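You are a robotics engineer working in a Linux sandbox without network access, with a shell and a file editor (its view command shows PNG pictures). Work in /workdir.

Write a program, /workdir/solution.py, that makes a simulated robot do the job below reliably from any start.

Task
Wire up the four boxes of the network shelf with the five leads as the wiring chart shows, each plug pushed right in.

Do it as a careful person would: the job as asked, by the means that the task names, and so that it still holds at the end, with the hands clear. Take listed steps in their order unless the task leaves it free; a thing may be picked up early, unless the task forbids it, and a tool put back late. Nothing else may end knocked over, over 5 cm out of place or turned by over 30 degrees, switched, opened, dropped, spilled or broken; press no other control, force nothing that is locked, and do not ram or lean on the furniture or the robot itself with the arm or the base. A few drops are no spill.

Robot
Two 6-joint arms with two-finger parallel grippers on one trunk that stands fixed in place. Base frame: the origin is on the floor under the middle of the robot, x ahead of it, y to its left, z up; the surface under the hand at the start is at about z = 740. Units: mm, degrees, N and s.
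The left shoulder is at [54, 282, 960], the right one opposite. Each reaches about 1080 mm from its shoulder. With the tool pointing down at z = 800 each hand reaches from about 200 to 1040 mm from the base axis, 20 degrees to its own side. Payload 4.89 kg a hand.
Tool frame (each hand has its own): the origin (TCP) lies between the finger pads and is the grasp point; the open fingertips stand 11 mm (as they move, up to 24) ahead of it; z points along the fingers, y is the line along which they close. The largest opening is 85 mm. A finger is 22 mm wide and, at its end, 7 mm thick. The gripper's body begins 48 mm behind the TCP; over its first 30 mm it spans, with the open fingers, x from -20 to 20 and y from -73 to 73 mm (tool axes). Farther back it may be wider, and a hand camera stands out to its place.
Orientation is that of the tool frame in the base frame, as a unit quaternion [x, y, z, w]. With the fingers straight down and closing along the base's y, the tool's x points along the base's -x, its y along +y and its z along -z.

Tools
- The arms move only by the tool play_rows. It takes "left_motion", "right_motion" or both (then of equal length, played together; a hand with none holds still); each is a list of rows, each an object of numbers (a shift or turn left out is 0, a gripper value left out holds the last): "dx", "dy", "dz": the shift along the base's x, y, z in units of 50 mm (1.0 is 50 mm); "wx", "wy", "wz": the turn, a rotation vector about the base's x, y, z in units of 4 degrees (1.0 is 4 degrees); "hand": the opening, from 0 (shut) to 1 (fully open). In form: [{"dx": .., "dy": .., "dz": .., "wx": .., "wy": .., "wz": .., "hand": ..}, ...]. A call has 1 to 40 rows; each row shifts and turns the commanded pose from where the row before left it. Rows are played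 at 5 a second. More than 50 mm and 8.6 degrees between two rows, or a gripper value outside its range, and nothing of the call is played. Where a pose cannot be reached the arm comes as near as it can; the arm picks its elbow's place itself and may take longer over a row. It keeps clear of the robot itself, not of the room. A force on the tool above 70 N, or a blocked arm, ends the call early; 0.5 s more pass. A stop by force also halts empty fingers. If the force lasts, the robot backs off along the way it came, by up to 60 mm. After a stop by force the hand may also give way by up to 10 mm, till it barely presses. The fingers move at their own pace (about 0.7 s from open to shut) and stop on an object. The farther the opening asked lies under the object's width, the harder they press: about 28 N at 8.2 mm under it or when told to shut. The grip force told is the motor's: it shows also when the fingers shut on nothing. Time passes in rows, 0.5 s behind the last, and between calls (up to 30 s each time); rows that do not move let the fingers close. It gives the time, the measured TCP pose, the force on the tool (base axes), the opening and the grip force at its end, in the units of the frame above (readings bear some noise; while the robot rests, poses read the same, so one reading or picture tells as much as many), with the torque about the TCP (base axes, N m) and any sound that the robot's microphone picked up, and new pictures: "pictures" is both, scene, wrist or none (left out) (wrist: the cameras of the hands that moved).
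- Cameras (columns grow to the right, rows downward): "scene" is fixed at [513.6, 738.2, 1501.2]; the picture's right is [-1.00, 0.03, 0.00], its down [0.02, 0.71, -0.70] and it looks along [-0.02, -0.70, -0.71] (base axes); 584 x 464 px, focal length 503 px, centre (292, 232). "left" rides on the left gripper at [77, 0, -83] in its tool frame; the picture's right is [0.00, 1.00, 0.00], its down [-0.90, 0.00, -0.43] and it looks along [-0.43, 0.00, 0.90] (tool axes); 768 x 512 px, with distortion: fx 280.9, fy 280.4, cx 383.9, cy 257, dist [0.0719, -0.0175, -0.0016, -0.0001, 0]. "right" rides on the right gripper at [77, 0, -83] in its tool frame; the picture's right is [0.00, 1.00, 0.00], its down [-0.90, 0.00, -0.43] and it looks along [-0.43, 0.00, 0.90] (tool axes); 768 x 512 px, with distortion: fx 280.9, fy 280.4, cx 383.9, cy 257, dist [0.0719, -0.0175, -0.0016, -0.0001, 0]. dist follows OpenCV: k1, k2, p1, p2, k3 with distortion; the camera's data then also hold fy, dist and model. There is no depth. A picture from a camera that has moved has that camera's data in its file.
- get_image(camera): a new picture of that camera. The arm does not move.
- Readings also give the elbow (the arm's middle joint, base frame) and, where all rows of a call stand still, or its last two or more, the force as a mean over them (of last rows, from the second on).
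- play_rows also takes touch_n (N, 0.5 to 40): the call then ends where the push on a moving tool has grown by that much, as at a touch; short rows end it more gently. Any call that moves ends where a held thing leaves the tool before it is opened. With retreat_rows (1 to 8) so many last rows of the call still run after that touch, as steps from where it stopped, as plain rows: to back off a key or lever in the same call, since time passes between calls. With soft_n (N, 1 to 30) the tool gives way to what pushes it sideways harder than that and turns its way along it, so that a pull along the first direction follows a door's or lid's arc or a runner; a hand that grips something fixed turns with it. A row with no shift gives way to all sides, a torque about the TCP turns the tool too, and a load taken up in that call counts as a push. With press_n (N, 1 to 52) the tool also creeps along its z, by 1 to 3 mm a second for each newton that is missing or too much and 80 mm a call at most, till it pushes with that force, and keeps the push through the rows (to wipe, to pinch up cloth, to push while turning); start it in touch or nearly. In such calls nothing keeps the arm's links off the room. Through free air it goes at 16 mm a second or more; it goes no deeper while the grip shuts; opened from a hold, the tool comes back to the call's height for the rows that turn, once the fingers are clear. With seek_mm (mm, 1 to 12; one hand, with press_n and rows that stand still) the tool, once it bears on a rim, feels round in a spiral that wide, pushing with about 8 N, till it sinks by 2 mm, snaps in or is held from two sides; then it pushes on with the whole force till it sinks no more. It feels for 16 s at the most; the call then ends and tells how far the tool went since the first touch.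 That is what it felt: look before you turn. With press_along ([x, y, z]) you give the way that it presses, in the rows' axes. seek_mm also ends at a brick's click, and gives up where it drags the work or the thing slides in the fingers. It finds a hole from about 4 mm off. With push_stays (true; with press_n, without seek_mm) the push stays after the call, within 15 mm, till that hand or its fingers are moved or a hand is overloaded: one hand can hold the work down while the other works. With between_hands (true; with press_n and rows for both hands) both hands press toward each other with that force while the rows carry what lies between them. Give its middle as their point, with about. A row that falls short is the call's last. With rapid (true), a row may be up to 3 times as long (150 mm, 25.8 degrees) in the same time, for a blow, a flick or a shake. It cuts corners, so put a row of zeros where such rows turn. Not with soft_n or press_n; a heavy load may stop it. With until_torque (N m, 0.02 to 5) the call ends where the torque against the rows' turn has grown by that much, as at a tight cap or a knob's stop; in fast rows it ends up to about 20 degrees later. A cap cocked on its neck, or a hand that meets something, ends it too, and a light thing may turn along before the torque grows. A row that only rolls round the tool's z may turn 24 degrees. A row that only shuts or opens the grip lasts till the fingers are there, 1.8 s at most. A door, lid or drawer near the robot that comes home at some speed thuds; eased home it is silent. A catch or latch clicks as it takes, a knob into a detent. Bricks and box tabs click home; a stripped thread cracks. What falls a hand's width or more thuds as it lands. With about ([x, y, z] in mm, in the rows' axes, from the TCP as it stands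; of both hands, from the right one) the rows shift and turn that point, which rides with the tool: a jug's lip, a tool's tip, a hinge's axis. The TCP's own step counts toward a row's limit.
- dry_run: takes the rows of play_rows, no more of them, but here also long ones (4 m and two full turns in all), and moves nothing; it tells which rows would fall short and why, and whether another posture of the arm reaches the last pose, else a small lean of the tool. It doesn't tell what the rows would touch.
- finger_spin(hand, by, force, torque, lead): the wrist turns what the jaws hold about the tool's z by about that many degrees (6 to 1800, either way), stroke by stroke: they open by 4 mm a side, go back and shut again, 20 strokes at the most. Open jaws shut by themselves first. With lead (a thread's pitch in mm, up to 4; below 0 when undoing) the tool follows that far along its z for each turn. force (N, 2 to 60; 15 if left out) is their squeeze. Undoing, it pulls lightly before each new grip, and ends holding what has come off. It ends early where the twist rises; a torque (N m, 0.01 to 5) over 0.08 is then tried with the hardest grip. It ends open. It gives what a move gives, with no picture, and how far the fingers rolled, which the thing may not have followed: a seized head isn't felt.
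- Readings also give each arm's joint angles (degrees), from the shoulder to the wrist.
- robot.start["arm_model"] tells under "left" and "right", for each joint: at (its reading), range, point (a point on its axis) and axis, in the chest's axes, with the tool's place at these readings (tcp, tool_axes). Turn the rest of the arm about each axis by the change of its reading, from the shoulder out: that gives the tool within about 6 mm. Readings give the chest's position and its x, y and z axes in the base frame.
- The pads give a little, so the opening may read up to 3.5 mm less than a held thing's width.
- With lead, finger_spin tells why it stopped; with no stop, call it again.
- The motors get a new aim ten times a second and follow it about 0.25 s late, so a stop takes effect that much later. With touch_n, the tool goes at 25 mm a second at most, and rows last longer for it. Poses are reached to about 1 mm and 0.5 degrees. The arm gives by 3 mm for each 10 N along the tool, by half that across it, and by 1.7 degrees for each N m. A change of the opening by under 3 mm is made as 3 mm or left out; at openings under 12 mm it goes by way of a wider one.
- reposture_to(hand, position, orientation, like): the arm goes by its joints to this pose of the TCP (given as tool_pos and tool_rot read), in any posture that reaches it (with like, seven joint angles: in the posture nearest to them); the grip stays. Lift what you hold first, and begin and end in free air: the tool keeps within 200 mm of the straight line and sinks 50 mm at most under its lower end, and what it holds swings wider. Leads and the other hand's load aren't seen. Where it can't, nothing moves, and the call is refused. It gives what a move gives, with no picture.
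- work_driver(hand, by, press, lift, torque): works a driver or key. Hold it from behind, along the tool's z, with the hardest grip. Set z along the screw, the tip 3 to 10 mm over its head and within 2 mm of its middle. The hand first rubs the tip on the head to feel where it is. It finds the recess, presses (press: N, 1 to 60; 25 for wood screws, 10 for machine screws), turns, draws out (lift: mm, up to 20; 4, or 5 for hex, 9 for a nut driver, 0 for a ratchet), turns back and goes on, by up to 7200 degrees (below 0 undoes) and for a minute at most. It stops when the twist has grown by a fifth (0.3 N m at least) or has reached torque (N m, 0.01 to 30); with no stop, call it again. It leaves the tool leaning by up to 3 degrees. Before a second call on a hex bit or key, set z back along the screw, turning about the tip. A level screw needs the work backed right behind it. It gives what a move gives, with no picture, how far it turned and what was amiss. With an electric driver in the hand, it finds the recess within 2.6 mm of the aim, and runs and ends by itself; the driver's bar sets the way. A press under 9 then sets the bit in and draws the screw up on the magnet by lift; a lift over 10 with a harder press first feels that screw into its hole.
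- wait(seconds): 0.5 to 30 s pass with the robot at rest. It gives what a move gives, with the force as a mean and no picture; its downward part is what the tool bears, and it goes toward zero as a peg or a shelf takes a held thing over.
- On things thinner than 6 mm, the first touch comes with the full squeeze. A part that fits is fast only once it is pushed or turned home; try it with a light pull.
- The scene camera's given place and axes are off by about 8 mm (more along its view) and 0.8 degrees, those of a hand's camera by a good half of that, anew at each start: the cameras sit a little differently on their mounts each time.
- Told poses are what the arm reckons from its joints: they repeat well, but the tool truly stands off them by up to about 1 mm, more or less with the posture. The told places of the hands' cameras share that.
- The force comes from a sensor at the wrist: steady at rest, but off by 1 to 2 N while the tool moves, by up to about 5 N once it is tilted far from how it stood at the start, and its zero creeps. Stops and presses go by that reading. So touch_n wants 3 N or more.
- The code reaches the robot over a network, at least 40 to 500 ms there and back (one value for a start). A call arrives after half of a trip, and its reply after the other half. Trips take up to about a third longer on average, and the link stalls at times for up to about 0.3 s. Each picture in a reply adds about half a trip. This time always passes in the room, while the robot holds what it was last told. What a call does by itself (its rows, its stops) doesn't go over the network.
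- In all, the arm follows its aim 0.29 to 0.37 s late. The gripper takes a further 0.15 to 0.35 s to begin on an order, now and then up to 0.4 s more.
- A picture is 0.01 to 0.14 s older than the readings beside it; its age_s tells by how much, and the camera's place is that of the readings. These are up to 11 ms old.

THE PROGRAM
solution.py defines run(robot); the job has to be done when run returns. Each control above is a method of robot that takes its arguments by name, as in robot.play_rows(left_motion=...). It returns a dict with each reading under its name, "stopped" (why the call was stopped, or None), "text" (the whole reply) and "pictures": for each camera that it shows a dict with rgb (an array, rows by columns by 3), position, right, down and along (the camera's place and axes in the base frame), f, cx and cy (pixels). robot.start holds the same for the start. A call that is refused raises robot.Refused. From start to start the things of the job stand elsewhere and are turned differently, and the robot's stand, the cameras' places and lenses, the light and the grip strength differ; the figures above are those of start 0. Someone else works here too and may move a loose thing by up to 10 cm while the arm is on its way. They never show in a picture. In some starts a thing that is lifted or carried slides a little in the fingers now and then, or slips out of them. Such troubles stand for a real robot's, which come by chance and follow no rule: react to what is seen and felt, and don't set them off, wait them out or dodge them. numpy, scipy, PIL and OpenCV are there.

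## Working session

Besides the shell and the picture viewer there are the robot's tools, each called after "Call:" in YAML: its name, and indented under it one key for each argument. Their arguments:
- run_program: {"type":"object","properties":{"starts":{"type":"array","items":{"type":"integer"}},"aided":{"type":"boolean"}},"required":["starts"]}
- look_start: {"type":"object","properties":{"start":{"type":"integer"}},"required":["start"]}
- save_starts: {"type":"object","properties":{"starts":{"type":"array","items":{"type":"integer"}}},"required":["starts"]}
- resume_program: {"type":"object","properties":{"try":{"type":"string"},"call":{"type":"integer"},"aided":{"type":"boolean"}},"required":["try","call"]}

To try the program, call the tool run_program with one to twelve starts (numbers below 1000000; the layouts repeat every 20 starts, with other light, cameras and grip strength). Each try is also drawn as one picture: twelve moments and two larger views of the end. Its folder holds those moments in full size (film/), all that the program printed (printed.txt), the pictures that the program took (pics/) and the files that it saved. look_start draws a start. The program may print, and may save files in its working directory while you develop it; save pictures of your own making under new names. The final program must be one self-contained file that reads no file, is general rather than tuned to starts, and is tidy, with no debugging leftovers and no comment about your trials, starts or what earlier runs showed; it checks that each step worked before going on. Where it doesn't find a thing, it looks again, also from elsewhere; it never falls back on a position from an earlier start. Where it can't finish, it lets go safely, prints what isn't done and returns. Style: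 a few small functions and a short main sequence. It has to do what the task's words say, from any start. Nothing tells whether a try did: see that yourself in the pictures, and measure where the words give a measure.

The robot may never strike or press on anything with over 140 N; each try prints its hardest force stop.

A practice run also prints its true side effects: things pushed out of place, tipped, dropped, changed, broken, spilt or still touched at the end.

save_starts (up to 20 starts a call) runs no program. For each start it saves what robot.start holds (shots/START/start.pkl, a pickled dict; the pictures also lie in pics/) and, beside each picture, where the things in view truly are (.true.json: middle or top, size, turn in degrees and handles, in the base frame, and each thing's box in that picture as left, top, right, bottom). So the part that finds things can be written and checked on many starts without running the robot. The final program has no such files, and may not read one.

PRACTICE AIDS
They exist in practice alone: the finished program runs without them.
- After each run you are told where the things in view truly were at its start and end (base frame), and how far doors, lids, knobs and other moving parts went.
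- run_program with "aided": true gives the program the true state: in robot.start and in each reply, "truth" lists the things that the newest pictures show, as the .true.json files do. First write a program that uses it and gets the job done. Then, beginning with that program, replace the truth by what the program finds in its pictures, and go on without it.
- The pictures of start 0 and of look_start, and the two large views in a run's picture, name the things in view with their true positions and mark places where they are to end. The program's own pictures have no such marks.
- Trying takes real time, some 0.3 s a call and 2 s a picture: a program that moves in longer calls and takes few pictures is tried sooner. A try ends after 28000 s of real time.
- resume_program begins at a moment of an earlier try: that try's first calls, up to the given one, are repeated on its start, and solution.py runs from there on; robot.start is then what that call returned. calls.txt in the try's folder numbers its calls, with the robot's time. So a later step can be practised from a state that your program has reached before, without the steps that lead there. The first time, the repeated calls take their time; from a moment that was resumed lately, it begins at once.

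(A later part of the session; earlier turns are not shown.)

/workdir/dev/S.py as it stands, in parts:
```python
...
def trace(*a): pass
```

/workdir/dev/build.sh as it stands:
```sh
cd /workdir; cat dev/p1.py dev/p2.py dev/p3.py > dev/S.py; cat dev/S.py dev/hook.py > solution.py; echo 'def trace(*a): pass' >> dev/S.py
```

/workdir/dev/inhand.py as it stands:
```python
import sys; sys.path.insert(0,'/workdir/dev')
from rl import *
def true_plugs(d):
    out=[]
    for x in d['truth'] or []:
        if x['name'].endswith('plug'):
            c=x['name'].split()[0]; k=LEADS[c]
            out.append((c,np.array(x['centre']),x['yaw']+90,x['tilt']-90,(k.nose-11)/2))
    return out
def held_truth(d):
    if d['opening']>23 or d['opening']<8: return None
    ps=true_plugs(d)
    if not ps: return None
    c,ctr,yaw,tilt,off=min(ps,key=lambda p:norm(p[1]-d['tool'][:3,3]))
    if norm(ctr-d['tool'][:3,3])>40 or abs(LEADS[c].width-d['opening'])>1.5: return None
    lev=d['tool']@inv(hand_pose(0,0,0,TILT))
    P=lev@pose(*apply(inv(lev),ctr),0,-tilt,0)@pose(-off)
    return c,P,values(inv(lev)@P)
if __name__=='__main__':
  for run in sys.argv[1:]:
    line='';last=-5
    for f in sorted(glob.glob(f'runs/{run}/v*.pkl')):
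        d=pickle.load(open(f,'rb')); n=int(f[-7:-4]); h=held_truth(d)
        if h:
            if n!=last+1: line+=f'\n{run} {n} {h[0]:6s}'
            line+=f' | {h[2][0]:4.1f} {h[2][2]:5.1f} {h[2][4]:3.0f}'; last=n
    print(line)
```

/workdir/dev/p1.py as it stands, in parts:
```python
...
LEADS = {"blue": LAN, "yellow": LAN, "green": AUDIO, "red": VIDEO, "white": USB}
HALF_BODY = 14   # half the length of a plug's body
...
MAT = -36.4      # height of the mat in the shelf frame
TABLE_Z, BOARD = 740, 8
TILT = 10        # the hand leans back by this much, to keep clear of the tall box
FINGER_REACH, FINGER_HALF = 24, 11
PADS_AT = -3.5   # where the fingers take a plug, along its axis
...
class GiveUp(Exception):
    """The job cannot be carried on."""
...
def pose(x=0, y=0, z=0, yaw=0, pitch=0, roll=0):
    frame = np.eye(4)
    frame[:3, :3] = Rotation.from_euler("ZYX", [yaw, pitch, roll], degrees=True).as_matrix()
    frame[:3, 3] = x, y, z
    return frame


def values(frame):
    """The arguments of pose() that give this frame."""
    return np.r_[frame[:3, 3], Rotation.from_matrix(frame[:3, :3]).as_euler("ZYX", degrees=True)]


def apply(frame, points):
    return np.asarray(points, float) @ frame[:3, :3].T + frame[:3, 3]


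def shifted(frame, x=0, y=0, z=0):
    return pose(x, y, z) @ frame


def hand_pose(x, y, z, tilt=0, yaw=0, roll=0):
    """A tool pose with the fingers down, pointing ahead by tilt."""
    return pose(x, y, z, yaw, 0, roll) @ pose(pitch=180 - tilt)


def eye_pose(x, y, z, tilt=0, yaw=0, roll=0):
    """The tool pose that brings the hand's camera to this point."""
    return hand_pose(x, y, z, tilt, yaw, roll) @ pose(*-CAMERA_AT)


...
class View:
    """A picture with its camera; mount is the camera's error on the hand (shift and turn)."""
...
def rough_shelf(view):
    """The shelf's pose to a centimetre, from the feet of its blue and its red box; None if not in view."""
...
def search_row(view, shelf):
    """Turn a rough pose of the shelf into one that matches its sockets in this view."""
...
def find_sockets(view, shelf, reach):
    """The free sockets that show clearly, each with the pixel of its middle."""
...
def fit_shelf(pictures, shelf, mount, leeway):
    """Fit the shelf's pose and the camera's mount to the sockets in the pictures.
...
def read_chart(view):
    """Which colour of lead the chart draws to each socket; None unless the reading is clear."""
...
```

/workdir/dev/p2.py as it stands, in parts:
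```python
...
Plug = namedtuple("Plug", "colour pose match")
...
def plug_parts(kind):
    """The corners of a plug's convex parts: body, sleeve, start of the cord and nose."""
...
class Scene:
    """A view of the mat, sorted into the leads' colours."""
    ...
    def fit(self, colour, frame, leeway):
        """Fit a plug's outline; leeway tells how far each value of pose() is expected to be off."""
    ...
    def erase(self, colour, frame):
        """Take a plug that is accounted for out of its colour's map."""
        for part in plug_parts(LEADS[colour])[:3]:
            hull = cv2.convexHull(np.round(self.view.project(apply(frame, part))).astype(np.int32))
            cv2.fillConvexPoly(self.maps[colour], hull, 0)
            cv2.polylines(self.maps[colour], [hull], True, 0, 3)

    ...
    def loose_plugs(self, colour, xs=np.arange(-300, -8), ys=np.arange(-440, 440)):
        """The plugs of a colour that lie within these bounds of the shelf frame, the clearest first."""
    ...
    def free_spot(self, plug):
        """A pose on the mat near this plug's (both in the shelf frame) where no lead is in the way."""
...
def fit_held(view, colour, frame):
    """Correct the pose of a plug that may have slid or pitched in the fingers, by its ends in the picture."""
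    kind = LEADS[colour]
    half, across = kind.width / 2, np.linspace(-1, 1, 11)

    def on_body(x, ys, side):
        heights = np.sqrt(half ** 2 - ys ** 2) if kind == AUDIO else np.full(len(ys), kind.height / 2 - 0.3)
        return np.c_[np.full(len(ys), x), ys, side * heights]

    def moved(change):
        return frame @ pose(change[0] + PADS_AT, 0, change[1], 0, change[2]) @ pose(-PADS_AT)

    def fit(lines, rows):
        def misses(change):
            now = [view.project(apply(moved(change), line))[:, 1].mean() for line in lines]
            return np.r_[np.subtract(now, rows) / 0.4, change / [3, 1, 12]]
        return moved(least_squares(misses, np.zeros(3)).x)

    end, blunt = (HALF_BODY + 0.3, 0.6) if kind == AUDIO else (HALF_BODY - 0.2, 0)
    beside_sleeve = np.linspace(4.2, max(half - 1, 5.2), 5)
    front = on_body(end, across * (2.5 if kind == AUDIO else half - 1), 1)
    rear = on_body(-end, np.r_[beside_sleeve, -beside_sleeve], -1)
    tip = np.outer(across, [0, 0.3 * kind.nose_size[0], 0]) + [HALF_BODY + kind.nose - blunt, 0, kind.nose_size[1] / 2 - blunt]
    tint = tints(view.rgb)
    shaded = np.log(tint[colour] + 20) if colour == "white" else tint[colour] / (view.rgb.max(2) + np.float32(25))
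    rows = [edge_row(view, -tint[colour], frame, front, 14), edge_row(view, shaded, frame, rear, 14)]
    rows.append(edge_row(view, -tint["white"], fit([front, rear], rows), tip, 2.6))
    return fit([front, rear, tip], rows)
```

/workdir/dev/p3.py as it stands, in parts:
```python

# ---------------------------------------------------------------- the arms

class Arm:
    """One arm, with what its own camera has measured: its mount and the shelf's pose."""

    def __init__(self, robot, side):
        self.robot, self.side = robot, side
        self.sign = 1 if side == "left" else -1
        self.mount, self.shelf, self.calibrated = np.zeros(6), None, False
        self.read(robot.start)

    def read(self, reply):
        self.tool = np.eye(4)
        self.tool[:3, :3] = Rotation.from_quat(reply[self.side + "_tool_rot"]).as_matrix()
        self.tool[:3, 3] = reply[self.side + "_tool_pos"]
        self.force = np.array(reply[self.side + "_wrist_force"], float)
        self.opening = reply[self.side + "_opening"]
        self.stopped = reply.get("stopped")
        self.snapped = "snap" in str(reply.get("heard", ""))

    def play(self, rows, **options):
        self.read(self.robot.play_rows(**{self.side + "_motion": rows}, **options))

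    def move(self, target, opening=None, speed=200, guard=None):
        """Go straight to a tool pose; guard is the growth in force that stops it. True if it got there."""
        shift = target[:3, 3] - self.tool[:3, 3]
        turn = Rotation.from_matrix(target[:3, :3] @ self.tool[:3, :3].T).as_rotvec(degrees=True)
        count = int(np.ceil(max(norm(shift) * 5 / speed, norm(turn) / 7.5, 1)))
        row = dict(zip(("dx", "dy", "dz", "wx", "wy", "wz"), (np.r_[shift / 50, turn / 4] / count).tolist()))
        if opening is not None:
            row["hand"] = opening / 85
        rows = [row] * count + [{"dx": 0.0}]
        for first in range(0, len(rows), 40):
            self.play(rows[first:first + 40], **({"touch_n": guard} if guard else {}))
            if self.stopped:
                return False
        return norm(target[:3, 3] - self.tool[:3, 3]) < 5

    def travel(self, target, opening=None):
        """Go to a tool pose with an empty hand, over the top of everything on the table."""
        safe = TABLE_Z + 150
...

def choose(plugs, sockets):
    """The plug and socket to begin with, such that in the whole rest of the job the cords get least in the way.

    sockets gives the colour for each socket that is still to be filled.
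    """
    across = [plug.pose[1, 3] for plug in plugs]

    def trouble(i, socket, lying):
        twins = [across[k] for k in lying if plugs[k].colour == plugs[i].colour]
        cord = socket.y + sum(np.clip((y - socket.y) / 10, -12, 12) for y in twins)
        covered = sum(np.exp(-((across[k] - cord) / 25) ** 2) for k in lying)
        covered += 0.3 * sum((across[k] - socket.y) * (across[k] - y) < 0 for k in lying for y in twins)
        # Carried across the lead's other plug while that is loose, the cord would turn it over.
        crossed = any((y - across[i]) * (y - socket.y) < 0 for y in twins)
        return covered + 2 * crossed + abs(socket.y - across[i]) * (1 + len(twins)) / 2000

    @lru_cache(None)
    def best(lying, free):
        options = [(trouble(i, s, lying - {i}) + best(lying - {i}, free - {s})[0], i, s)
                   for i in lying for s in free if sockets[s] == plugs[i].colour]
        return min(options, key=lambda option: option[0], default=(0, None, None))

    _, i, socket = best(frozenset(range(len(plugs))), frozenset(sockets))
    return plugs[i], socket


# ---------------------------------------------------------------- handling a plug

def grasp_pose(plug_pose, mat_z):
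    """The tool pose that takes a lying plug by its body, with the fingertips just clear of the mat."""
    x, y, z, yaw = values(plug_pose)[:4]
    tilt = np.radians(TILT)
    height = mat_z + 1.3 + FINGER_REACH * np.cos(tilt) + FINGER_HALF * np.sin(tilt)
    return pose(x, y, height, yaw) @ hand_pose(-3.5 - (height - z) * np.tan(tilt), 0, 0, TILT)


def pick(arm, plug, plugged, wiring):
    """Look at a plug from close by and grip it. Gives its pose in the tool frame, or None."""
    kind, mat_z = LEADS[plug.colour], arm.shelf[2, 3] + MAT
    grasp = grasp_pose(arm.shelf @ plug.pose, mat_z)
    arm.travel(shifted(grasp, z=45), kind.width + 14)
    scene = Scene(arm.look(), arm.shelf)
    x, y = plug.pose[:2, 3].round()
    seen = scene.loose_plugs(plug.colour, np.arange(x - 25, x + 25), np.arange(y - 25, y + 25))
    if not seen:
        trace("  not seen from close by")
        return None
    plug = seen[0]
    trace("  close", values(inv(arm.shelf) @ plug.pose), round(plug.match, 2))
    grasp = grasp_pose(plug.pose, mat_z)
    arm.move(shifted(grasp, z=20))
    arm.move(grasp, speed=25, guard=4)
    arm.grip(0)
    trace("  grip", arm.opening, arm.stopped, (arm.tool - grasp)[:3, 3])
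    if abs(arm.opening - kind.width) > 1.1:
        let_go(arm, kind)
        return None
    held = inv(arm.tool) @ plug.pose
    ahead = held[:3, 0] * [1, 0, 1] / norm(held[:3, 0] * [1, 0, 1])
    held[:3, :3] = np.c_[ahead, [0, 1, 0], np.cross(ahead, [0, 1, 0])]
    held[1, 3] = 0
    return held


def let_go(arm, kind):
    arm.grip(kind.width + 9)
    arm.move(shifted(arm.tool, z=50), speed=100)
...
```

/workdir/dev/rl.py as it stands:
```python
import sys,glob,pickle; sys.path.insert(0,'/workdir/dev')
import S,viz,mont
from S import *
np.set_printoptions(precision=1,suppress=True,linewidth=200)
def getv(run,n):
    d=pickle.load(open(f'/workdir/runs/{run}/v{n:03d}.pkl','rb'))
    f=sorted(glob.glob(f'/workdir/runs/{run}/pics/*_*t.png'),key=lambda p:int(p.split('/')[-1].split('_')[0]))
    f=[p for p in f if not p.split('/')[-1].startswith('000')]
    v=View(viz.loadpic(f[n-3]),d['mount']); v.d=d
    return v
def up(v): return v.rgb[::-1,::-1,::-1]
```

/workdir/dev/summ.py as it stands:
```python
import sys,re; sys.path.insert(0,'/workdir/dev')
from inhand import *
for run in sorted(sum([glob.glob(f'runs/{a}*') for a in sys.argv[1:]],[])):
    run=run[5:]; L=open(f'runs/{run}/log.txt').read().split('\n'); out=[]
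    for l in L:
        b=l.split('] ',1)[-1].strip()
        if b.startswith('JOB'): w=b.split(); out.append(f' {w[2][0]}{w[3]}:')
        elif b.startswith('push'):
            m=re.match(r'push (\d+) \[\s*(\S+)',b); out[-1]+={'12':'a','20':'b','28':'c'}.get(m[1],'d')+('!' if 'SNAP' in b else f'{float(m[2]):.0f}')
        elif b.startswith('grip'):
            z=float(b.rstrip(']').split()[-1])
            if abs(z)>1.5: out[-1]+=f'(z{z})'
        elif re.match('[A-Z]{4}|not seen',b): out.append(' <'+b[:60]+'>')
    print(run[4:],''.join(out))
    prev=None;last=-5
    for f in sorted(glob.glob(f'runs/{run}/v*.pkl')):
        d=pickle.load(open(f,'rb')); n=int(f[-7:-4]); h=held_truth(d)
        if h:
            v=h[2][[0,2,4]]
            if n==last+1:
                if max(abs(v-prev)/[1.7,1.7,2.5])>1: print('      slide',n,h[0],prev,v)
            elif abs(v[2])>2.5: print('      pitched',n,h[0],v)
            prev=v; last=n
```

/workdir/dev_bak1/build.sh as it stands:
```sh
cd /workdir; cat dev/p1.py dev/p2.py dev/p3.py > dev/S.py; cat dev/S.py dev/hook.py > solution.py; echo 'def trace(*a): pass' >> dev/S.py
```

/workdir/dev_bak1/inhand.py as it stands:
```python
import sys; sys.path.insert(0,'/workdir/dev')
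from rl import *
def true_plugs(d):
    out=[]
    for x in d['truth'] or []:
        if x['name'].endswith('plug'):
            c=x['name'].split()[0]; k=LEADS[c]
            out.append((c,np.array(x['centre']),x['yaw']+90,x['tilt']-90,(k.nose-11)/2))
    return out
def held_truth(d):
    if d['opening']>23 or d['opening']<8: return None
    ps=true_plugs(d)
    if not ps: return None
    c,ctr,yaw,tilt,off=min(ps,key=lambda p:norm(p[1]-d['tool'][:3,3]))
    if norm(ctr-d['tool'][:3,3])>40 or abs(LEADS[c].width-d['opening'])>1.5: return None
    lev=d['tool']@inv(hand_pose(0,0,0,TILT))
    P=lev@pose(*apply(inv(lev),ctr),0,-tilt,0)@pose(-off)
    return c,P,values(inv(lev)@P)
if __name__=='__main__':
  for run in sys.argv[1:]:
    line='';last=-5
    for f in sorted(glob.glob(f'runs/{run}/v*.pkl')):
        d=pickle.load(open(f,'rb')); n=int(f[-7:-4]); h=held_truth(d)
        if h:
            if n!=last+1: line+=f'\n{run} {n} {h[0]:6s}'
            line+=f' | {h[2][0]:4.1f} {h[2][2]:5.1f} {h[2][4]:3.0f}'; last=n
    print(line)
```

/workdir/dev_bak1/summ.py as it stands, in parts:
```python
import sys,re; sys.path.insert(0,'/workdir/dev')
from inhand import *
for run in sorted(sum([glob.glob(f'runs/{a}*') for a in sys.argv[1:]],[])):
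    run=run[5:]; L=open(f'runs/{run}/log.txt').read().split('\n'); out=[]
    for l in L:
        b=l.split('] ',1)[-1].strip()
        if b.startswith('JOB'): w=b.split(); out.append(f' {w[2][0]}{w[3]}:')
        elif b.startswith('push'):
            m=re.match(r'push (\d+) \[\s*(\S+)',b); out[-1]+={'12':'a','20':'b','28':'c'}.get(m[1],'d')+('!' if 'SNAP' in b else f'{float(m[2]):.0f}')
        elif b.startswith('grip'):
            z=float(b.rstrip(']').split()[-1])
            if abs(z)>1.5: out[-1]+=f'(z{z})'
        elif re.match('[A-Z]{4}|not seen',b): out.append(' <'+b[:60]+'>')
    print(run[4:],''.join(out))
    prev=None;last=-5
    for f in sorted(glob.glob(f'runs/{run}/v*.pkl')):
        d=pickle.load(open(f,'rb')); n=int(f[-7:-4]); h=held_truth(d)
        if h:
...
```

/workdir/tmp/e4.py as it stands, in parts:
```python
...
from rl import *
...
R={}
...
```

```bash
cd /workdir; sed -i 's/(HALF_BODY + 0.3, 0.6)/(HALF_BODY + 0.6, 0.6)/' dev/p2.py
python - <<'EOF'
s=open('dev/p3.py').read()
choose=s[s.index('def choose('):s.index('# ---------------------------------------------------------------- handling a plug')]
choose=choose.replace('def choose(plugs, sockets):','def choose(plugs, sockets, failures):').replace('''    sockets gives the colour for each socket that is still to be filled.
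''','''    sockets gives the colour for each socket that is still to be filled; what has failed is put off.
''')
choose=choose[:choose.index('    @lru_cache')]+'''    def options(lying, free):
        return [(trouble(i, s, lying - {i}) + least(lying - {i}, free - {s}), i, s)
                for i in lying for s in free if sockets[s] == plugs[i].colour]

    @lru_cache(None)
    def least(lying, free):
        return min((cost for cost, _, _ in options(lying, free)), default=0)

    _, i, socket = min(options(frozenset(range(len(plugs))), frozenset(sockets)),
                       key=lambda option: option[0] + 0.2 * failures[plugs[option[1]].colour] ** 2)
    return plugs[i], socket


'''
new='''

# ---------------------------------------------------------------- the arms

class Arm:
    """One arm, with what its own camera has measured: its mount and the shelf's pose."""

    def __init__(self, robot, side):
        self.robot, self.side = robot, side
        self.sign = 1 if side == "left" else -1
        self.mount, self.shelf, self.parked = np.zeros(6), None, False
        self.read(robot.start)

    def read(self, reply):
        self.tool = np.eye(4)
        self.tool[:3, :3] = Rotation.from_quat(reply[self.side + "_tool_rot"]).as_matrix()
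        self.tool[:3, 3] = reply[self.side + "_tool_pos"]
        self.force = np.array(reply[self.side + "_wrist_force"], float)
        self.opening, self.squeeze = reply[self.side + "_opening"], reply[self.side + "_gripper_force"]
        self.stopped = reply.get("stopped")
        self.snapped = "snap" in str(reply.get("heard", ""))

    def play(self, rows, **options):
        self.parked = False
        self.read(self.robot.play_rows(**{self.side + "_motion": rows}, **options))

    def move(self, target, opening=None, speed=200, guard=None):
        """Go straight to a tool pose; guard is the growth in force that stops it. True if it got there."""
        shift = target[:3, 3] - self.tool[:3, 3]
        turn = Rotation.from_matrix(target[:3, :3] @ self.tool[:3, :3].T).as_rotvec(degrees=True)
        count = int(np.ceil(max(norm(shift) * 5 / speed, norm(turn) / 7.5, 1)))
        row = dict(zip(("dx", "dy", "dz", "wx", "wy", "wz"), (np.r_[shift / 50, turn / 4] / count).tolist()))
        if opening is not None:
            row["hand"] = opening / 85
        rows = [row] * count + [{"dx": 0.0}]
        for first in range(0, len(rows), 40):
            self.play(rows[first:first + 40], **({"touch_n": guard} if guard else {}))
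            if self.stopped:
                return False
        return norm(target[:3, 3] - self.tool[:3, 3]) < 5

    def travel(self, target, opening=None):
        """Go to a tool pose with an empty hand, over the top of the boxes. True if it got there."""
        if self.tool[2, 3] < SAFE_Z - 5:
            self.move(shifted(self.tool, z=SAFE_Z - self.tool[2, 3]))
        if target[2, 3] > SAFE_Z - 5:
            return self.move(target, opening)
        return self.move(shifted(target, z=SAFE_Z - target[2, 3]), opening) and self.move(target, guard=8)

    def grip(self, opening):
        self.play([{"hand": opening / 85}])

    def holds(self, width):
        return abs(self.opening - width) < 1

    def let_go(self):
        self.grip(max(self.opening, 11) + 9)
        self.move(shifted(self.tool, z=50), speed=100)

    def look(self):
        return View(self.robot.get_image(camera=self.side)["pictures"][self.side], self.mount)

    def look_from(self, eye):
        self.travel(eye, 85)
        return self.look()

    def park(self):
        """Set down what the hand may still hold and go out of the way."""
        if self.squeeze > 10:
            self.move(shifted(self.tool, z=TABLE_Z - self.tool[2, 3]), guard=4)
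            self.let_go()
        if not self.parked:
            self.parked = self.travel(hand_pose(430, self.sign * 480, TABLE_Z + 300), 85)


def arm_for(arms, shelf, y):
    """The arm for work at this place along the shelf, with the other one out of its way."""
    arm, other = arms if apply(shelf, [0, y, 0])[1] > 0 else arms[::-1]
    other.park()
    if arm.shelf is None:
        measure_shelf(arm, shelf)
    return arm


# ---------------------------------------------------------------- looking round

def find_shelf(arm):
    """Look over the table, from one place after another, till the shelf shows; then look from above."""
    for x, y, tilt in ((350, 40, 30), (450, 200, 30), (300, -40, 15), (450, -40, 40)):
        shelf = rough_shelf(arm.look_from(eye_pose(x, arm.sign * y, TABLE_Z + 330, tilt)))
        if shelf is not None:
            closer = rough_shelf(arm.look_from(shelf @ eye_pose(-175, 0, 250, 5)))
            if closer is not None and norm((closer - shelf)[:3, 3]) < 130:
                return closer
    raise GiveUp("the shelf was not found")


def measure_shelf(arm, shelf):
    """Measure the shelf and the camera's mount together, from views with the hand turned many ways."""
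    for middle in arm.sign * np.array([110, 60, 150, 0]):
        views = [arm.look_from(shelf @ eye_pose(-165, middle, 95, 40))]
        shelf = search_row(views[0], shelf)
        if len(find_sockets(views[0], shelf, 4)) >= 2:
            for x, y, z, tilt, yaw, roll in ((-150, 60, 85, 38, -30, 0), (-150, 0, 95, 35, 0, 25), (-150, -60, 85, 38, 30, 0),
                                             (-150, 0, 95, 35, 0, -25), (-135, 0, 100, 8, 0, 0)):
                arm.move(shelf @ eye_pose(x, middle + y, z, tilt, yaw, roll))
                views.append(arm.look())
            fitted, mount, counts = fit_shelf([view.picture for view in views], shelf, arm.mount,
                                              [30, 30, 30, 10, 5, 5, 5, 0.5, 0.5, 0.5])
            trace("calibrate", arm.side, values(fitted)[:4], mount, counts)
            if sum(counts) >= 15 and sorted(counts)[1] >= 2 and abs(mount[:3]).max() < 20:
                arm.shelf, arm.mount = fitted, mount
                return
        trace("CALIBRATION AGAIN")
        shelf = find_shelf(arm)
    raise GiveUp("the sockets could not be measured")


def track(arm, view):
    """Follow the shelf, which creeps when it is pushed. False if its sockets do not show as expected."""
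    shelf, _, (count,) = fit_shelf([view.picture], arm.shelf, arm.mount, [5, 5, 0.01, 0.4] + [0.001] * 6)
    trace("  track", values(inv(arm.shelf) @ shelf)[:4].round(2).tolist(), count)
    if count >= 2:
        arm.shelf = shelf
    return count >= 2


def check_shelf(arm, y):
    """Look at the sockets near this place; True if the shelf is still there, else measure it anew."""
    for eye in (eye_pose(-150, y, 95, 40), eye_pose(-170, 0.7 * y, 130, 40)):
        if track(arm, arm.look_from(arm.shelf @ eye)):
            return True
    trace("SHELF LOST")
    measure_shelf(arm, find_shelf(arm))
    return False


def find_wiring(arm, shelf):
    """Read the chart that stands behind the boxes: the colour of lead for each socket that gets one."""
    for x, y, z, tilt in ((-10, 60, 210, 58), (-100, 60, 230, 58), (-50, -60, 220, 55), (-50, 180, 220, 55),
                          (30, 40, 240, 48), (-180, 0, 260, 55)):
        wiring = read_chart(arm.look_from(shelf @ eye_pose(x, y, z, tilt)))
        if wiring:
            return wiring
    raise GiveUp("the wiring chart could not be read")


def seat(shelf, socket, short=0):
    """The pose of a plug in its socket, or short of that by so much."""
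    return shelf @ pose(-HALF_BODY - short, socket.y)


def survey(arm, wiring, done, turn):
    """The plugs that lie on the mat, with their poses in the shelf frame, and the view that shows them."""
    eyes = [(-165, 30, 250), (-110, 180, 200), (-110, -120, 200), (-230, 0, 300), (-60, 30, 230)]
    for x, y, z in eyes[turn % len(eyes):] + eyes:
        scene = Scene(arm.look_from(arm.shelf @ eye_pose(x, y * arm.sign, z)), arm.shelf)
        for socket in done:
            scene.erase(wiring[socket], seat(arm.shelf, socket))
        wanted = Counter(colour for socket, colour in wiring.items() if socket not in done)
        plugs = [plug._replace(pose=inv(arm.shelf) @ plug.pose)
                 for colour, count in wanted.items() for plug in scene.loose_plugs(colour)[:count]]
        trace("survey", *[f"{p.colour} {values(p.pose)[[0, 1, 3, 5]].round()} {p.match:.2f};" for p in plugs])
        if plugs:
            return plugs, scene
    raise GiveUp("no loose plug was found")


'''+choose+'''# ---------------------------------------------------------------- handling a plug

def grasp_pose(plug):
    """The tool pose that takes a plug by its body, with the fingertips just clear of what it lies on."""
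    x, y, z, yaw = values(plug.pose)[:4]
    tilt, bottom = np.radians(TILT), apply(plug.pose, plug_parts(LEADS[plug.colour])[0])[:, 2].min()
    height = bottom + 1.3 + FINGER_REACH * np.cos(tilt) + FINGER_HALF * np.sin(tilt)
    return pose(x, y, height, yaw) @ hand_pose(PADS_AT - (height - z) * np.tan(tilt), 0, 0, TILT)


def look_closely(arm, plug):
    """Bring the hand over a plug that was seen from afar and find it again; None if it is not there."""
    arm.travel(shifted(grasp_pose(plug._replace(pose=arm.shelf @ plug.pose)), z=45), LEADS[plug.colour].width + 14)
    x, y = plug.pose[:2, 3].round()
    seen = Scene(arm.look(), arm.shelf).loose_plugs(plug.colour, np.arange(x - 25, x + 25), np.arange(y - 25, y + 25))
    trace(*(("  close", values(inv(arm.shelf) @ seen[0].pose), round(seen[0].match, 2)) if seen else ("  not seen from close by",)))
    return seen[0] if seen else None


def take(arm, plug):
    """Grip a plug that lies under the open hand. Gives its pose in the tool frame."""
    grasp = grasp_pose(plug)
    if arm.move(shifted(grasp, z=20), guard=8):
        arm.move(grasp, speed=25, guard=4)
    arm.grip(0)
    trace("  grip", arm.opening, arm.stopped, (arm.tool - grasp)[:3, 3])
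    x, _, z = apply(inv(arm.tool), plug.pose[:3, 3])
    return pose(x, 0, z, pitch=TILT - 180)


def put_down(arm, colour, held, spot, roll=0):
    """Lay the held plug on the mat; rolled far enough, it falls onto its next face."""
    target = arm.shelf @ spot @ pose(roll=roll) @ inv(held)
    trace("  PUT DOWN", values(spot), roll)
    arm.move(shifted(arm.tool, z=arm.shelf[2, 3] + 45 - arm.tool[2, 3]), speed=80, guard=10)
    arm.move(shifted(target, z=55), speed=100, guard=10)
    arm.move(target, speed=25, guard=4)
    arm.let_go()


def push(arm, socket, held):
    """Push the held plug at its socket, harder the farther it gets in. True once it has snapped home."""
    home = seat(arm.shelf, socket)
    ahead = home[:3, 0]
    for force, deep_enough in ((12, 8.5), (20, 5), (28, 0)):
        arm.move(home @ pose(force / 2.6 + 1) @ inv(held), speed=10, guard=force)
        snapped = arm.snapped
        trace("  push", force, values(inv(home) @ arm.tool @ held), arm.force, arm.opening, "SNAP" if snapped else "")
        if arm.force @ ahead < -4:
            arm.move(shifted(arm.tool, *(arm.force @ ahead / 3 * ahead)))
        if snapped or arm.snapped:
            return True
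        if -(inv(home) @ arm.tool @ held)[0, 3] > deep_enough:
            break
    return False


def insert(arm, colour, socket, gripped):
    """Aim the held plug at its socket and push it in, feeling round if it meets the rim. True if it is home."""
    held, nose = gripped, socket.kind.nose
    for y, z in ((0, 0), (0, -2), (0, 2), (1.3, 0), (-1.3, 0), (0, -4), (0, 4)):
        if not arm.move(seat(arm.shelf, socket, nose + 15) @ inv(held), speed=25, guard=16) or not arm.holds(socket.kind.width):
            return False
        view = arm.look()
        track(arm, view)
        held = inv(arm.tool) @ fit_held(view, colour, arm.tool @ gripped)
        slide, _, _, _, pitch, _ = values(inv(gripped) @ held)
        trace("  held", values(inv(gripped) @ held)[[0, 2, 4]])
        if abs(slide) > 7 or abs(pitch) > 11:
            break
        arm.move(seat(arm.shelf, socket, nose + 5) @ pose(0, y, z) @ inv(held), speed=25, guard=8)
        if push(arm, socket, held @ pose(0, -y, -z)):
            return True
    arm.move(seat(arm.shelf, socket, nose + 20) @ inv(held), speed=25, guard=16)
    return False


def connect(arm, plug, socket, spot, tries):
    """Take a plug to its socket and push it in, or else lay it down at a free spot. True if it is home."""
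    plug = look_closely(arm, plug) if check_shelf(arm, socket.y) else None
    if plug is None:
        return False
    held, kind, home = take(arm, plug), socket.kind, False
    if arm.holds(kind.width):
        path = (shifted(arm.tool, z=55), shifted(seat(arm.shelf, socket, 50), z=22) @ inv(held))
        home = all(arm.move(step, speed=100, guard=10) for step in path) and insert(arm, plug.colour, socket, held)
        trace("  ok" if home else "  FAILED", arm.opening, arm.stopped)
        if not home and arm.holds(kind.width):
            put_down(arm, plug.colour, held, spot)
            return False
    elif arm.holds(kind.height):
        put_down(arm, plug.colour, held, spot, roll=55 * (-1) ** tries)
        return False
    arm.let_go()
    return home


def find_faults(arms, shelf, wiring):
    """Look at every plug from above and put in again any that stands out. Gives the sockets left empty."""
    empty = set()
    for low, high in ((50, 400), (-110, 50), (-400, -110)):
        group = [socket for socket in wiring if low < socket.y < high]
        y = np.mean([socket.y for socket in group] or [0])
        arm = arm_for(arms, shelf, y)
        check_shelf(arm, y)
        view = arm.look()
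        empty |= {socket for socket, _ in find_sockets(view, arm.shelf, 2)} & set(group)
        scene = Scene(arm.look_from(arm.shelf @ eye_pose(-25, y, 185)), arm.shelf)
        for socket in set(group) - empty:
            plug = scene.fit(wiring[socket], seat(arm.shelf, socket, 2), (8, 2, 0, 0, 0, 0))
            gap = -(inv(seat(arm.shelf, socket)) @ plug.pose)[0, 3]
            trace("  seated", socket.name, round(gap, 1), round(plug.match, 2))
            if gap > 2 and plug.match > 0.6 and not redo(arm, plug, socket):
                empty.add(socket)
    return empty


def redo(arm, plug, socket):
    """Take a plug that hangs in its socket and put it in anew, or else lay it down. True if it is home."""
    trace("REDO", socket.name)
    arm.travel(shifted(grasp_pose(plug), z=25), socket.kind.width + 9)
    held = take(arm, plug)
    if arm.holds(socket.kind.width) and insert(arm, plug.colour, socket, held):
        arm.let_go()
        return True
    put_down(arm, plug.colour, held, pose(-90, socket.y, MAT + socket.kind.height / 2))
    return False


def wire_up(arms, wiring, done):
    """Read the chart and connect plug after plug, till a last look finds them all home."""
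    arm, failures, in_a_row = arms[0], Counter(), 0
    arms[1].park()
    shelf = find_shelf(arm)
    wiring.update(find_wiring(arm, shelf))
    measure_shelf(arm, shelf)
    while len(done) < len(wiring):
        if sum(failures.values()) > MAX_FAILURES:
            raise GiveUp("too many attempts failed")
        plugs, scene = survey(arm, wiring, done, in_a_row // 2)
        plug, socket = choose(plugs, {s: c for s, c in wiring.items() if s not in done}, failures)
        arm = arm_for(arms, arm.shelf, (socket.y + plug.pose[1, 3]) / 2)
        trace("JOB", arm.side, plug.colour, round(plug.pose[1, 3]), socket.name)
        if connect(arm, plug, socket, scene.free_spot(plug), failures[plug.colour]):
            done.add(socket)
            in_a_row = 0
        else:
            failures[plug.colour] += 1
            in_a_row += 1
        if len(done) == len(wiring):
            done -= find_faults(arms, arm.shelf, wiring)
            arm = next(arm for arm in arms if not arm.parked)


def run(robot):
    arms, wiring, done = (Arm(robot, "left"), Arm(robot, "right")), {}, set()
    try:
        wire_up(arms, wiring, done)
        print("All ten plugs are home.")
    except (GiveUp, robot.Refused) as reason:
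        left = [f"{colour} lead to {socket.name}" for socket, colour in wiring.items() if socket not in done]
        print(f"Stopped, because {reason}. Not done: {', '.join(left) or 'the wiring'}.")
    finally:
        for arm in arms:
            arm.park()
'''
open('dev/p3.py','w').write(new)
s=open('dev/p1.py').read()
s=s.replace('''TILT = 10 ''','''SAFE_Z = TABLE_Z + 150   # above this the fingers clear every box
MAX_FAILURES = 20
TILT = 10 ''')
open('dev/p1.py','w').write(s)
EOF
sh dev/build.sh; python tmp/e4.py | tail -5; python - <<'EOF'
import sys; sys.path.insert(0,'/workdir/dev')
from rl import *
p=Plug('red',pose(600,100,750,30),1); g=grasp_pose(p); print(inv(g)@p.pose, pose(pitch=TILT-180))
EOF
```

```text
('blue', 2) 22 [-0.4 -0.5  0.6 -0.6] [1.  0.6 1.1 0.6] 2.7
('green', 2) 22 [ 1.  -0.5 -0.8 -0.3] [1.4 0.8 1.2 1.2] 2.1
('red', 2) 22 [-0.1  0.4  0.1  0.4] [1.1 0.8 0.8 0.8] 1.2
('white', 2) 22 [ 0.6 -0.2  0.9 -0.6] [1.1 0.7 0.9 0.7] 1.9
('yellow', 2) 24 [-0.4 -0.2  0.2 -0.6] [1.  0.9 1.1 0.8] 3.9
[[-1.   0.  -0.2 -3.4]
 [ 0.   1.   0.   0. ]
 [ 0.2  0.  -1.  22.3]
 [ 0.   0.   0.   1. ]] [[-1.  -0.  -0.2  0. ]
 [ 0.   1.  -0.   0. ]
 [ 0.2  0.  -1.   0. ]
 [ 0.   0.   0.   1. ]]
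```

```bash
cd /workdir; python - <<'EOF'
s=open('dev/p3.py').read()
a=s.index('def survey('); b=s.index('def choose(')
s=s[:a]+'''def survey(arm, wiring, done, setbacks):
    """The plugs that lie on the mat, with their poses in the shelf frame, and the view that shows them."""
    x, y, z = ((-165, 30, 250), (-165, 30, 250), (-110, 180, 200), (-110, -120, 200), (-230, 0, 300), (-60, 30, 230))[setbacks % 6]
    scene = Scene(arm.look_from(arm.shelf @ eye_pose(x, y * arm.sign, z)), arm.shelf)
    for socket in done:
        scene.erase(wiring[socket], seat(arm.shelf, socket))
    wanted = Counter(colour for socket, colour in wiring.items() if socket not in done)
    plugs = [plug._replace(pose=inv(arm.shelf) @ plug.pose)
             for colour, count in wanted.items() for plug in scene.loose_plugs(colour)[:count]]
    trace("survey", *[f"{p.colour} {values(p.pose)[[0, 1, 3, 5]].round()} {p.match:.2f};" for p in plugs])
    return plugs, scene


'''+s[b:]
a=s.index('def find_faults('); b=s.index('def run(')
s=s[:a]+'''def redo(arm, plug, socket):
    """Take a plug that hangs in its socket and put it in anew, or else lay it down. True if it is home."""
    trace("REDO", socket.name)
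    arm.travel(shifted(grasp_pose(plug), z=25), socket.kind.width + 9)
    held = take(arm, plug)
    if arm.holds(socket.kind.width) and insert(arm, plug.colour, socket, held):
        arm.let_go()
        return True
    put_down(arm, plug.colour, held, pose(-90, socket.y, MAT + socket.kind.height / 2))
    return False


# ---------------------------------------------------------------- the job

def inspect(arm, wiring, done):
    """Look at some neighbouring sockets and correct done by what shows; a plug that stands out is put in anew."""
    y = np.mean([socket.y for socket in wiring])
    check_shelf(arm, y)
    free = {socket for socket, _ in find_sockets(arm.look_from(arm.shelf @ eye_pose(-150, y, 95, 40)), arm.shelf, 3)}
    scene = Scene(arm.look_from(arm.shelf @ eye_pose(-25, y, 185)), arm.shelf)
    for socket, colour in wiring.items():
        plug = scene.fit(colour, seat(arm.shelf, socket, 2), (8, 2, 0, 0, 0, 0))
        gap = -(inv(seat(scene.shelf, socket)) @ plug.pose)[0, 3]
        trace("  seated", socket.name, round(gap, 1), round(plug.match, 2), "FREE" if socket in free else "")
        if socket in free or plug.match > 0.6 and gap > 2 and not redo(arm, plug, socket):
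            done.discard(socket)
        elif plug.match > 0.6:
            done.add(socket)


def wire_up(arms, wiring, done):
    """Read the chart and connect plug after plug, till a last look finds them all home."""
    arm, failures, setbacks = arms[0], Counter(), 0
    arms[1].park()
    shelf = find_shelf(arm)
    wiring.update(find_wiring(arm, shelf))
    measure_shelf(arm, shelf)
    for _ in range(MAX_ROUNDS):
        plugs, scene = survey(arm, wiring, done, setbacks) if len(done) < len(wiring) else ([], None)
        setbacks += 1
        if plugs:
            plug, socket = choose(plugs, {s: c for s, c in wiring.items() if s not in done}, failures)
            arm = arm_for(arms, arm.shelf, (socket.y + plug.pose[1, 3]) / 2)
            trace("JOB", arm.side, plug.colour, round(plug.pose[1, 3]), socket.name)
            if connect(arm, plug, socket, scene.free_spot(plug), failures[plug.colour]):
                done.add(socket)
                setbacks = 0
            else:
                failures[plug.colour] += 1
        else:
            for low, high in ((50, 400), (-110, 50), (-400, -110)):
                arm = arm_for(arms, arm.shelf, (low + high) / 2)
                inspect(arm, {s: c for s, c in wiring.items() if low < s.y < high}, done)
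            if len(done) == len(wiring):
                return
    raise GiveUp("too many attempts failed")


'''+s[b:]
open('dev/p3.py','w').write(s)
s=open('dev/p1.py').read()
s=s.replace('MAX_FAILURES = 20','MAX_ROUNDS = 32')
open('dev/p1.py','w').write(s)
EOF
sh dev/build.sh; python -c "import solution"; rm -f log.txt
```

```text
(no output)
```

Call:
run_program:
  starts: [15,16,17,18,19]
  aided: true

```text
start 15: the program ran to its end; ended at 516 s after 296 calls; force stops 0; side effects: none; picture: runs/010_start15/film.png
truly, at the start (base frame, mm): blue network lead middle [454.0, 70.0, 750.0]; blue network plug middle [559.0, 106.0, 754.0], turned -90.0 degrees; blue network plug middle [559.0, 34.0, 754.0], turned -90.0 degrees; yellow network lead middle [454.0, 210.0, 750.0]; yellow network plug middle [559.0, 246.0, 754.0], turned -90.0 degrees; yellow network plug middle [559.0, 174.0, 754.0], turned -90.0 degrees; green audio lead middle [454.0, -70.0, 750.0]; green audio plug middle [560.0, -34.0, 753.0], turned -90.0 degrees; green audio plug middle [560.0, -106.0, 753.0], turned -90.0 degrees; red video lead middle [454.0, -350.0, 750.0]; red video plug middle [558.0, -314.0, 753.0], turned -90.0 degrees; red video plug middle [558.0, -386.0, 753.0], turned -90.0 degrees; white usb lead middle [454.0, -210.0, 750.0]; white usb plug middle [558.0, -174.0, 752.0], turned -90.0 degrees; white usb plug middle [558.0, -246.0, 752.0], turned -90.0 degrees; network shelf middle [675.0, -70.0, 798.0], turned -90.0 degrees
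truly, at the end (base frame, mm): blue network lead middle [511.0, 103.0, 766.0]; blue network plug middle [611.0, 172.0, 784.0], turned -89.0 degrees; blue network plug middle [613.0, 44.0, 784.0], turned -90.0 degrees; yellow network lead middle [513.0, 32.0, 768.0]; yellow network plug middle [612.0, 112.0, 784.0], turned -89.0 degrees; yellow network plug middle [613.0, -47.0, 784.0], turned -90.0 degrees; green audio lead middle [532.0, -179.0, 777.0]; green audio plug middle [616.0, -279.0, 784.0], turned -90.0 degrees; green audio plug middle [614.0, -82.0, 784.0], turned -89.0 degrees; red video lead middle [538.0, -234.0, 775.0]; red video plug middle [614.0, -350.0, 784.0], turned -90.0 degrees; red video plug middle [612.0, -117.0, 784.0], turned -89.0 degrees; white usb lead middle [517.0, -232.0, 765.0]; white usb plug middle [612.0, -153.0, 784.0], turned -89.0 degrees; white usb plug middle [614.0, -315.0, 784.0], turned -90.0 degrees; teal t-shirt middle [757.0, 524.0, 784.0], its own corners (two of the hem, then the upper outer ends) [[749.0, 617.0, 743.0], [776.0, 513.0, 742.0], [629.0, 604.0, 752.0], [817.0, 592.0, 741.0]], the middle of its top edge [726.0, 413.0, 744.0], 12% lying open
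All ten plugs are home.

start 16: the program ran to its end; ended at 506 s after 289 calls; force stops 0; side effects: none; picture: runs/010_start16/film.png
truly, at the start (base frame, mm): blue network lead middle [504.0, 120.0, 750.0]; blue network plug middle [609.0, 156.0, 754.0], turned -90.0 degrees; blue network plug middle [609.0, 84.0, 754.0], turned -90.0 degrees; yellow network lead middle [504.0, 260.0, 750.0]; yellow network plug middle [609.0, 296.0, 754.0], turned -90.0 degrees; yellow network plug middle [609.0, 224.0, 754.0], turned -90.0 degrees; green audio lead middle [504.0, -21.0, 750.0]; green audio plug middle [610.0, 16.0, 753.0], turned -90.0 degrees; green audio plug middle [610.0, -56.0, 753.0], turned -90.0 degrees; red video lead middle [504.0, -300.0, 750.0]; red video plug middle [607.0, -264.0, 753.0], turned -90.0 degrees; red video plug middle [607.0, -336.0, 753.0], turned -90.0 degrees; white usb lead middle [504.0, -161.0, 750.0]; white usb plug middle [607.0, -124.0, 752.0], turned -90.0 degrees; white usb plug middle [607.0, -196.0, 752.0], turned -90.0 degrees; black project board middle [600.0, -20.0, 751.0], turned -90.0 degrees
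truly, at the end (base frame, mm): blue network lead middle [561.0, 155.0, 766.0]; blue network plug middle [663.0, 223.0, 784.0], turned -90.0 degrees; blue network plug middle [663.0, 95.0, 784.0], turned -90.0 degrees; yellow network lead middle [564.0, 84.0, 768.0]; yellow network plug middle [663.0, 163.0, 784.0], turned -90.0 degrees; yellow network plug middle [663.0, 4.0, 784.0], turned -90.0 degrees; green audio lead middle [582.0, -128.0, 777.0]; green audio plug middle [665.0, -229.0, 784.0], turned -91.0 degrees; green audio plug middle [664.0, -31.0, 784.0], turned -89.0 degrees; red video lead middle [577.0, -184.0, 772.0]; red video plug middle [662.0, -66.0, 784.0], turned -90.0 degrees; red video plug middle [662.0, -300.0, 784.0], turned -90.0 degrees; white usb lead middle [566.0, -181.0, 766.0]; white usb plug middle [662.0, -102.0, 784.0], turned -90.0 degrees; white usb plug middle [662.0, -264.0, 784.0], turned -90.0 degrees
All ten plugs are home.

start 17: the program ran to its end; ended at 641 s after 294 calls; force stops 0; side effects: none; picture: runs/010_start17/film.png
truly, at the start (base frame, mm): blue network lead middle [512.0, 16.0, 750.0]; blue network plug middle [618.0, 53.0, 754.0], turned -90.0 degrees; blue network plug middle [618.0, -20.0, 754.0], turned -90.0 degrees; yellow network lead middle [512.0, 156.0, 750.0]; yellow network plug middle [617.0, 193.0, 754.0], turned -90.0 degrees; yellow network plug middle [618.0, 120.0, 754.0], turned -90.0 degrees; green audio lead middle [513.0, -124.0, 750.0]; green audio plug middle [619.0, -88.0, 753.0], turned -90.0 degrees; green audio plug middle [619.0, -159.0, 753.0], turned -90.0 degrees; red video lead middle [513.0, -404.0, 750.0]; red video plug middle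 [617.0, -367.0, 753.0], turned -90.0 degrees; red video plug middle [618.0, -440.0, 753.0], turned -90.0 degrees; white usb lead middle [513.0, -264.0, 750.0]; white usb plug middle [617.0, -228.0, 752.0], turned -90.0 degrees; white usb plug middle [617.0, -300.0, 752.0], turned -90.0 degrees; network shelf middle [734.0, -123.0, 798.0], turned -90.0 degrees
truly, at the end (base frame, mm): blue network lead middle [569.0, 50.0, 766.0]; blue network plug middle [669.0, 119.0, 784.0], turned -89.0 degrees; blue network plug middle [671.0, -9.0, 784.0], turned -89.0 degrees; yellow network lead middle [572.0, -21.0, 768.0]; yellow network plug middle [670.0, 59.0, 784.0], turned -89.0 degrees; yellow network plug middle [672.0, -100.0, 784.0], turned -89.0 degrees; green audio lead middle [591.0, -232.0, 777.0]; green audio plug middle [675.0, -333.0, 784.0], turned -90.0 degrees; green audio plug middle [673.0, -135.0, 784.0], turned -89.0 degrees; red video lead middle [587.0, -289.0, 772.0]; red video plug middle [671.0, -170.0, 784.0], turned -89.0 degrees; red video plug middle [673.0, -404.0, 784.0], turned -90.0 degrees; white usb lead middle [576.0, -285.0, 766.0]; white usb plug middle [671.0, -206.0, 784.0], turned -89.0 degrees; white usb plug middle [673.0, -368.0, 784.0], turned -89.0 degrees
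All ten plugs are home.

start 18: the program ran to its end; ended at 541 s after 296 calls; force stops 0; side effects: none; picture: runs/010_start18/film.png
truly, at the start (base frame, mm): blue network lead middle [504.0, 220.0, 750.0]; blue network plug middle [609.0, 256.0, 754.0], turned -90.0 degrees; blue network plug middle [609.0, 184.0, 754.0], turned -90.0 degrees; yellow network lead middle [504.0, 360.0, 750.0]; yellow network plug middle [609.0, 396.0, 754.0], turned -90.0 degrees; yellow network plug middle [609.0, 324.0, 754.0], turned -90.0 degrees; green audio lead middle [504.0, 79.0, 750.0]; green audio plug middle [610.0, 116.0, 753.0], turned -90.0 degrees; green audio plug middle [610.0, 44.0, 753.0], turned -90.0 degrees; red video lead middle [504.0, -200.0, 750.0]; red video plug middle [607.0, -164.0, 753.0], turned -90.0 degrees; red video plug middle [607.0, -236.0, 753.0], turned -90.0 degrees; white usb lead middle [504.0, -61.0, 750.0]; white usb plug middle [607.0, -24.0, 752.0], turned -90.0 degrees; white usb plug middle [607.0, -96.0, 752.0], turned -90.0 degrees; network shelf middle [725.0, 80.0, 798.0], turned -90.0 degrees
truly, at the end (base frame, mm): blue network lead middle [559.0, 255.0, 766.0]; blue network plug middle [661.0, 195.0, 784.0], turned -90.0 degrees; yellow network lead middle [562.0, 183.0, 768.0]; yellow network plug middle [661.0, 262.0, 784.0], turned -90.0 degrees; yellow network plug middle [662.0, 104.0, 784.0], turned -90.0 degrees; green audio lead middle [580.0, -29.0, 777.0]; green audio plug middle [663.0, -129.0, 784.0], turned -90.0 degrees; green audio plug middle [662.0, 68.0, 784.0], turned -89.0 degrees; red video lead middle [586.0, -83.0, 775.0]; red video plug middle [661.0,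 -200.0, 784.0], turned -90.0 degrees; red video plug middle [660.0, 33.0, 784.0], turned -89.0 degrees; white usb lead middle [564.0, -81.0, 765.0]; white usb plug middle [660.0, -3.0, 784.0], turned -90.0 degrees; white usb plug middle [661.0, -164.0, 784.0], turned -90.0 degrees
All ten plugs are home.

start 19: the program ran to its end; ended at 544 s after 291 calls; force stops 0; side effects: none; picture: runs/010_start19/film.png
truly, at the start (base frame, mm): blue network lead middle [504.0, 70.0, 750.0]; blue network plug middle [609.0, 106.0, 754.0], turned -90.0 degrees; blue network plug middle [609.0, 34.0, 754.0], turned -90.0 degrees; yellow network lead middle [504.0, 210.0, 750.0]; yellow network plug middle [609.0, 246.0, 754.0], turned -90.0 degrees; yellow network plug middle [609.0, 174.0, 754.0], turned -90.0 degrees; green audio lead middle [504.0, -70.0, 750.0]; green audio plug middle [610.0, -34.0, 753.0], turned -90.0 degrees; green audio plug middle [610.0, -106.0, 753.0], turned -90.0 degrees; red video lead middle [504.0, -350.0, 750.0]; red video plug middle [608.0, -314.0, 753.0], turned -90.0 degrees; red video plug middle [608.0, -386.0, 753.0], turned -90.0 degrees; white usb lead middle [504.0, -210.0, 750.0]; white usb plug middle [608.0, -174.0, 752.0], turned -90.0 degrees; white usb plug middle [608.0, -246.0, 752.0], turned -90.0 degrees; network shelf middle [725.0, -70.0, 798.0], turned -90.0 degrees
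truly, at the end (base frame, mm): blue network lead middle [559.0, 105.0, 766.0]; blue network plug middle [661.0, 173.0, 784.0], turned -90.0 degrees; blue network plug middle [661.0, 45.0, 784.0], turned -90.0 degrees; yellow network lead middle [562.0, 33.0, 768.0]; yellow network plug middle [661.0, 113.0, 784.0], turned -89.0 degrees; yellow network plug middle [662.0, -46.0, 784.0], turned -90.0 degrees; green audio lead middle [580.0, -178.0, 777.0]; green audio plug middle [664.0, -279.0, 784.0], turned -90.0 degrees; green audio plug middle [663.0, -81.0, 784.0], turned -89.0 degrees; red video lead middle [576.0, -234.0, 772.0]; red video plug middle [660.0, -116.0, 784.0], turned -89.0 degrees; red video plug middle [662.0, -350.0, 784.0], turned -90.0 degrees; white usb lead middle [565.0, -231.0, 766.0]; white usb plug middle [661.0, -152.0, 784.0], turned -90.0 degrees; white usb plug middle [662.0, -314.0, 784.0], turned -90.0 degrees
All ten plugs are home.
```

```bash
cd /workdir; python dev/summ.py 010; for r in runs/010*; do grep seated $r/log.txt | awk '{printf "%s/%s ", $(NF-1),$NF}'; echo; done; grep -h 'seated' runs/010_start15/log.txt | head -3
```

```text
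start15  g-36:a-3b! r-245:a-4b! w-105:a-1b! r-316:a-2b! w-175:a-3b! g39:a-3b! b106:a-3b! y247:a-1b! b179:a-3b! y299:a-2b!
      pitched 25 red [  6.7 -22.9  -3. ]
      pitched 57 yellow [  6.9 -19.1   4. ]
start16  g-36:a-3b! r-317:a-4b! w-105:a-3b! r-244:a-4b! w-175:a-3b! g39:a-4b! b106:a-3b! y246:a-4b! b178:a-3b! y298:a-3b!
      pitched 33 red [  7.2 -22.6  -3. ]
start17  g-36:a-3b! r-317:a-4b! w-104:a-3b! r-243:a-4b! w-175:a-3b! g39:a-2b! b107:a-4b! y247:a-4b! b179:a-4b! y299:a-4b!
      pitched 49 yellow [  8.  -19.8  -3. ]
      pitched 57 yellow [  7.4 -19.2   5. ]
start18  g-36:a-1b! r-245:a-3b! w-105:a-3b! r-316:a-4b! w-175:a-1b! g39:a-3b! b106:a-2b! y246:a-2b! b178:a-4b! y290:a-3b!
start19  g-36:a-4b! r-316:a-4b! w-104:a-5b! r-243:a-4b! w-175:a-4b! g39:a-3b! b106:a-3b! y246:a-4b! b178:a-3b! y298:a-4b!
-0.8/0.9 0.4/0.95 0.1/0.95 -0.6/0.81 -1.4/0.91 -1.0/0.93 -0.8/0.85 -0.4/0.94 -0.3/0.95 -0.5/0.91 
-1.4/0.89 -0.0/0.95 -0.3/0.91 -0.2/0.84 -0.6/0.91 -0.3/0.93 -0.0/0.87 0.6/0.91 0.5/0.95 0.4/0.93 
-0.8/0.87 0.6/0.94 0.4/0.95 -0.3/0.86 -0.8/0.91 -0.3/0.93 -0.0/0.88 -0.3/0.92 0.2/0.95 -0.1/0.94 
0.0/0.95 -1.1/0.9 -0.3/0.84 -0.6/0.83 -1.3/0.9 -0.6/0.93 -0.4/0.88 -0.6/0.94 -0.3/0.95 -0.7/0.92 
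0.5/0.95 -1.0/0.89 0.2/0.89 -0.3/0.8 -0.8/0.91 -0.3/0.92 0.2/0.88 0.1/0.92 0.6/0.95 0.2/0.94 
[274 485s p60]   seated DRIVE BOX LAN -0.8 0.9 
[274 485s p60]   seated NETWORK SWITCH 3 0.4 0.95 
[274 485s p60]   seated NETWORK SWITCH 1 0.1 0.95 
```

```bash
cd /workdir; cat > dev/drop.py <<'EOF'
_move = Arm.move
_RNG = {}
def _drop_move(self, target, opening=None, speed=200, guard=None):
    if "r" not in _RNG:
        _RNG["r"] = np.random.default_rng(int(self.robot.start["pictures"]["scene"]["rgb"].sum()))
        _RNG["n"] = 0
    rng = _RNG["r"]
    import sys
    if self.squeeze > 10 and sys._getframe(1).f_code.co_name == "<genexpr>" and _RNG["n"] < 5:
        lift = abs(target[2, 3] - self.tool[2, 3]) > 30
        if rng.random() < (0.08 if lift else 0.25):
            _RNG["n"] += 1
            f = rng.uniform(0.2, 1)
            d = values(inv(self.tool) @ target)
            part = self.tool @ pose(*(d * f))
            _move(self, part, opening, speed, guard)
            trace("  DROP", round(f, 2), "lift" if lift else "carry")
            self.grip(self.opening + 5)
            self.grip(0)
            return False
    return _move(self, target, opening, speed, guard)
Arm.move = _drop_move
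EOF
sh dev/build.sh; cat dev/drop.py >> solution.py
```

```text
(no output)
```

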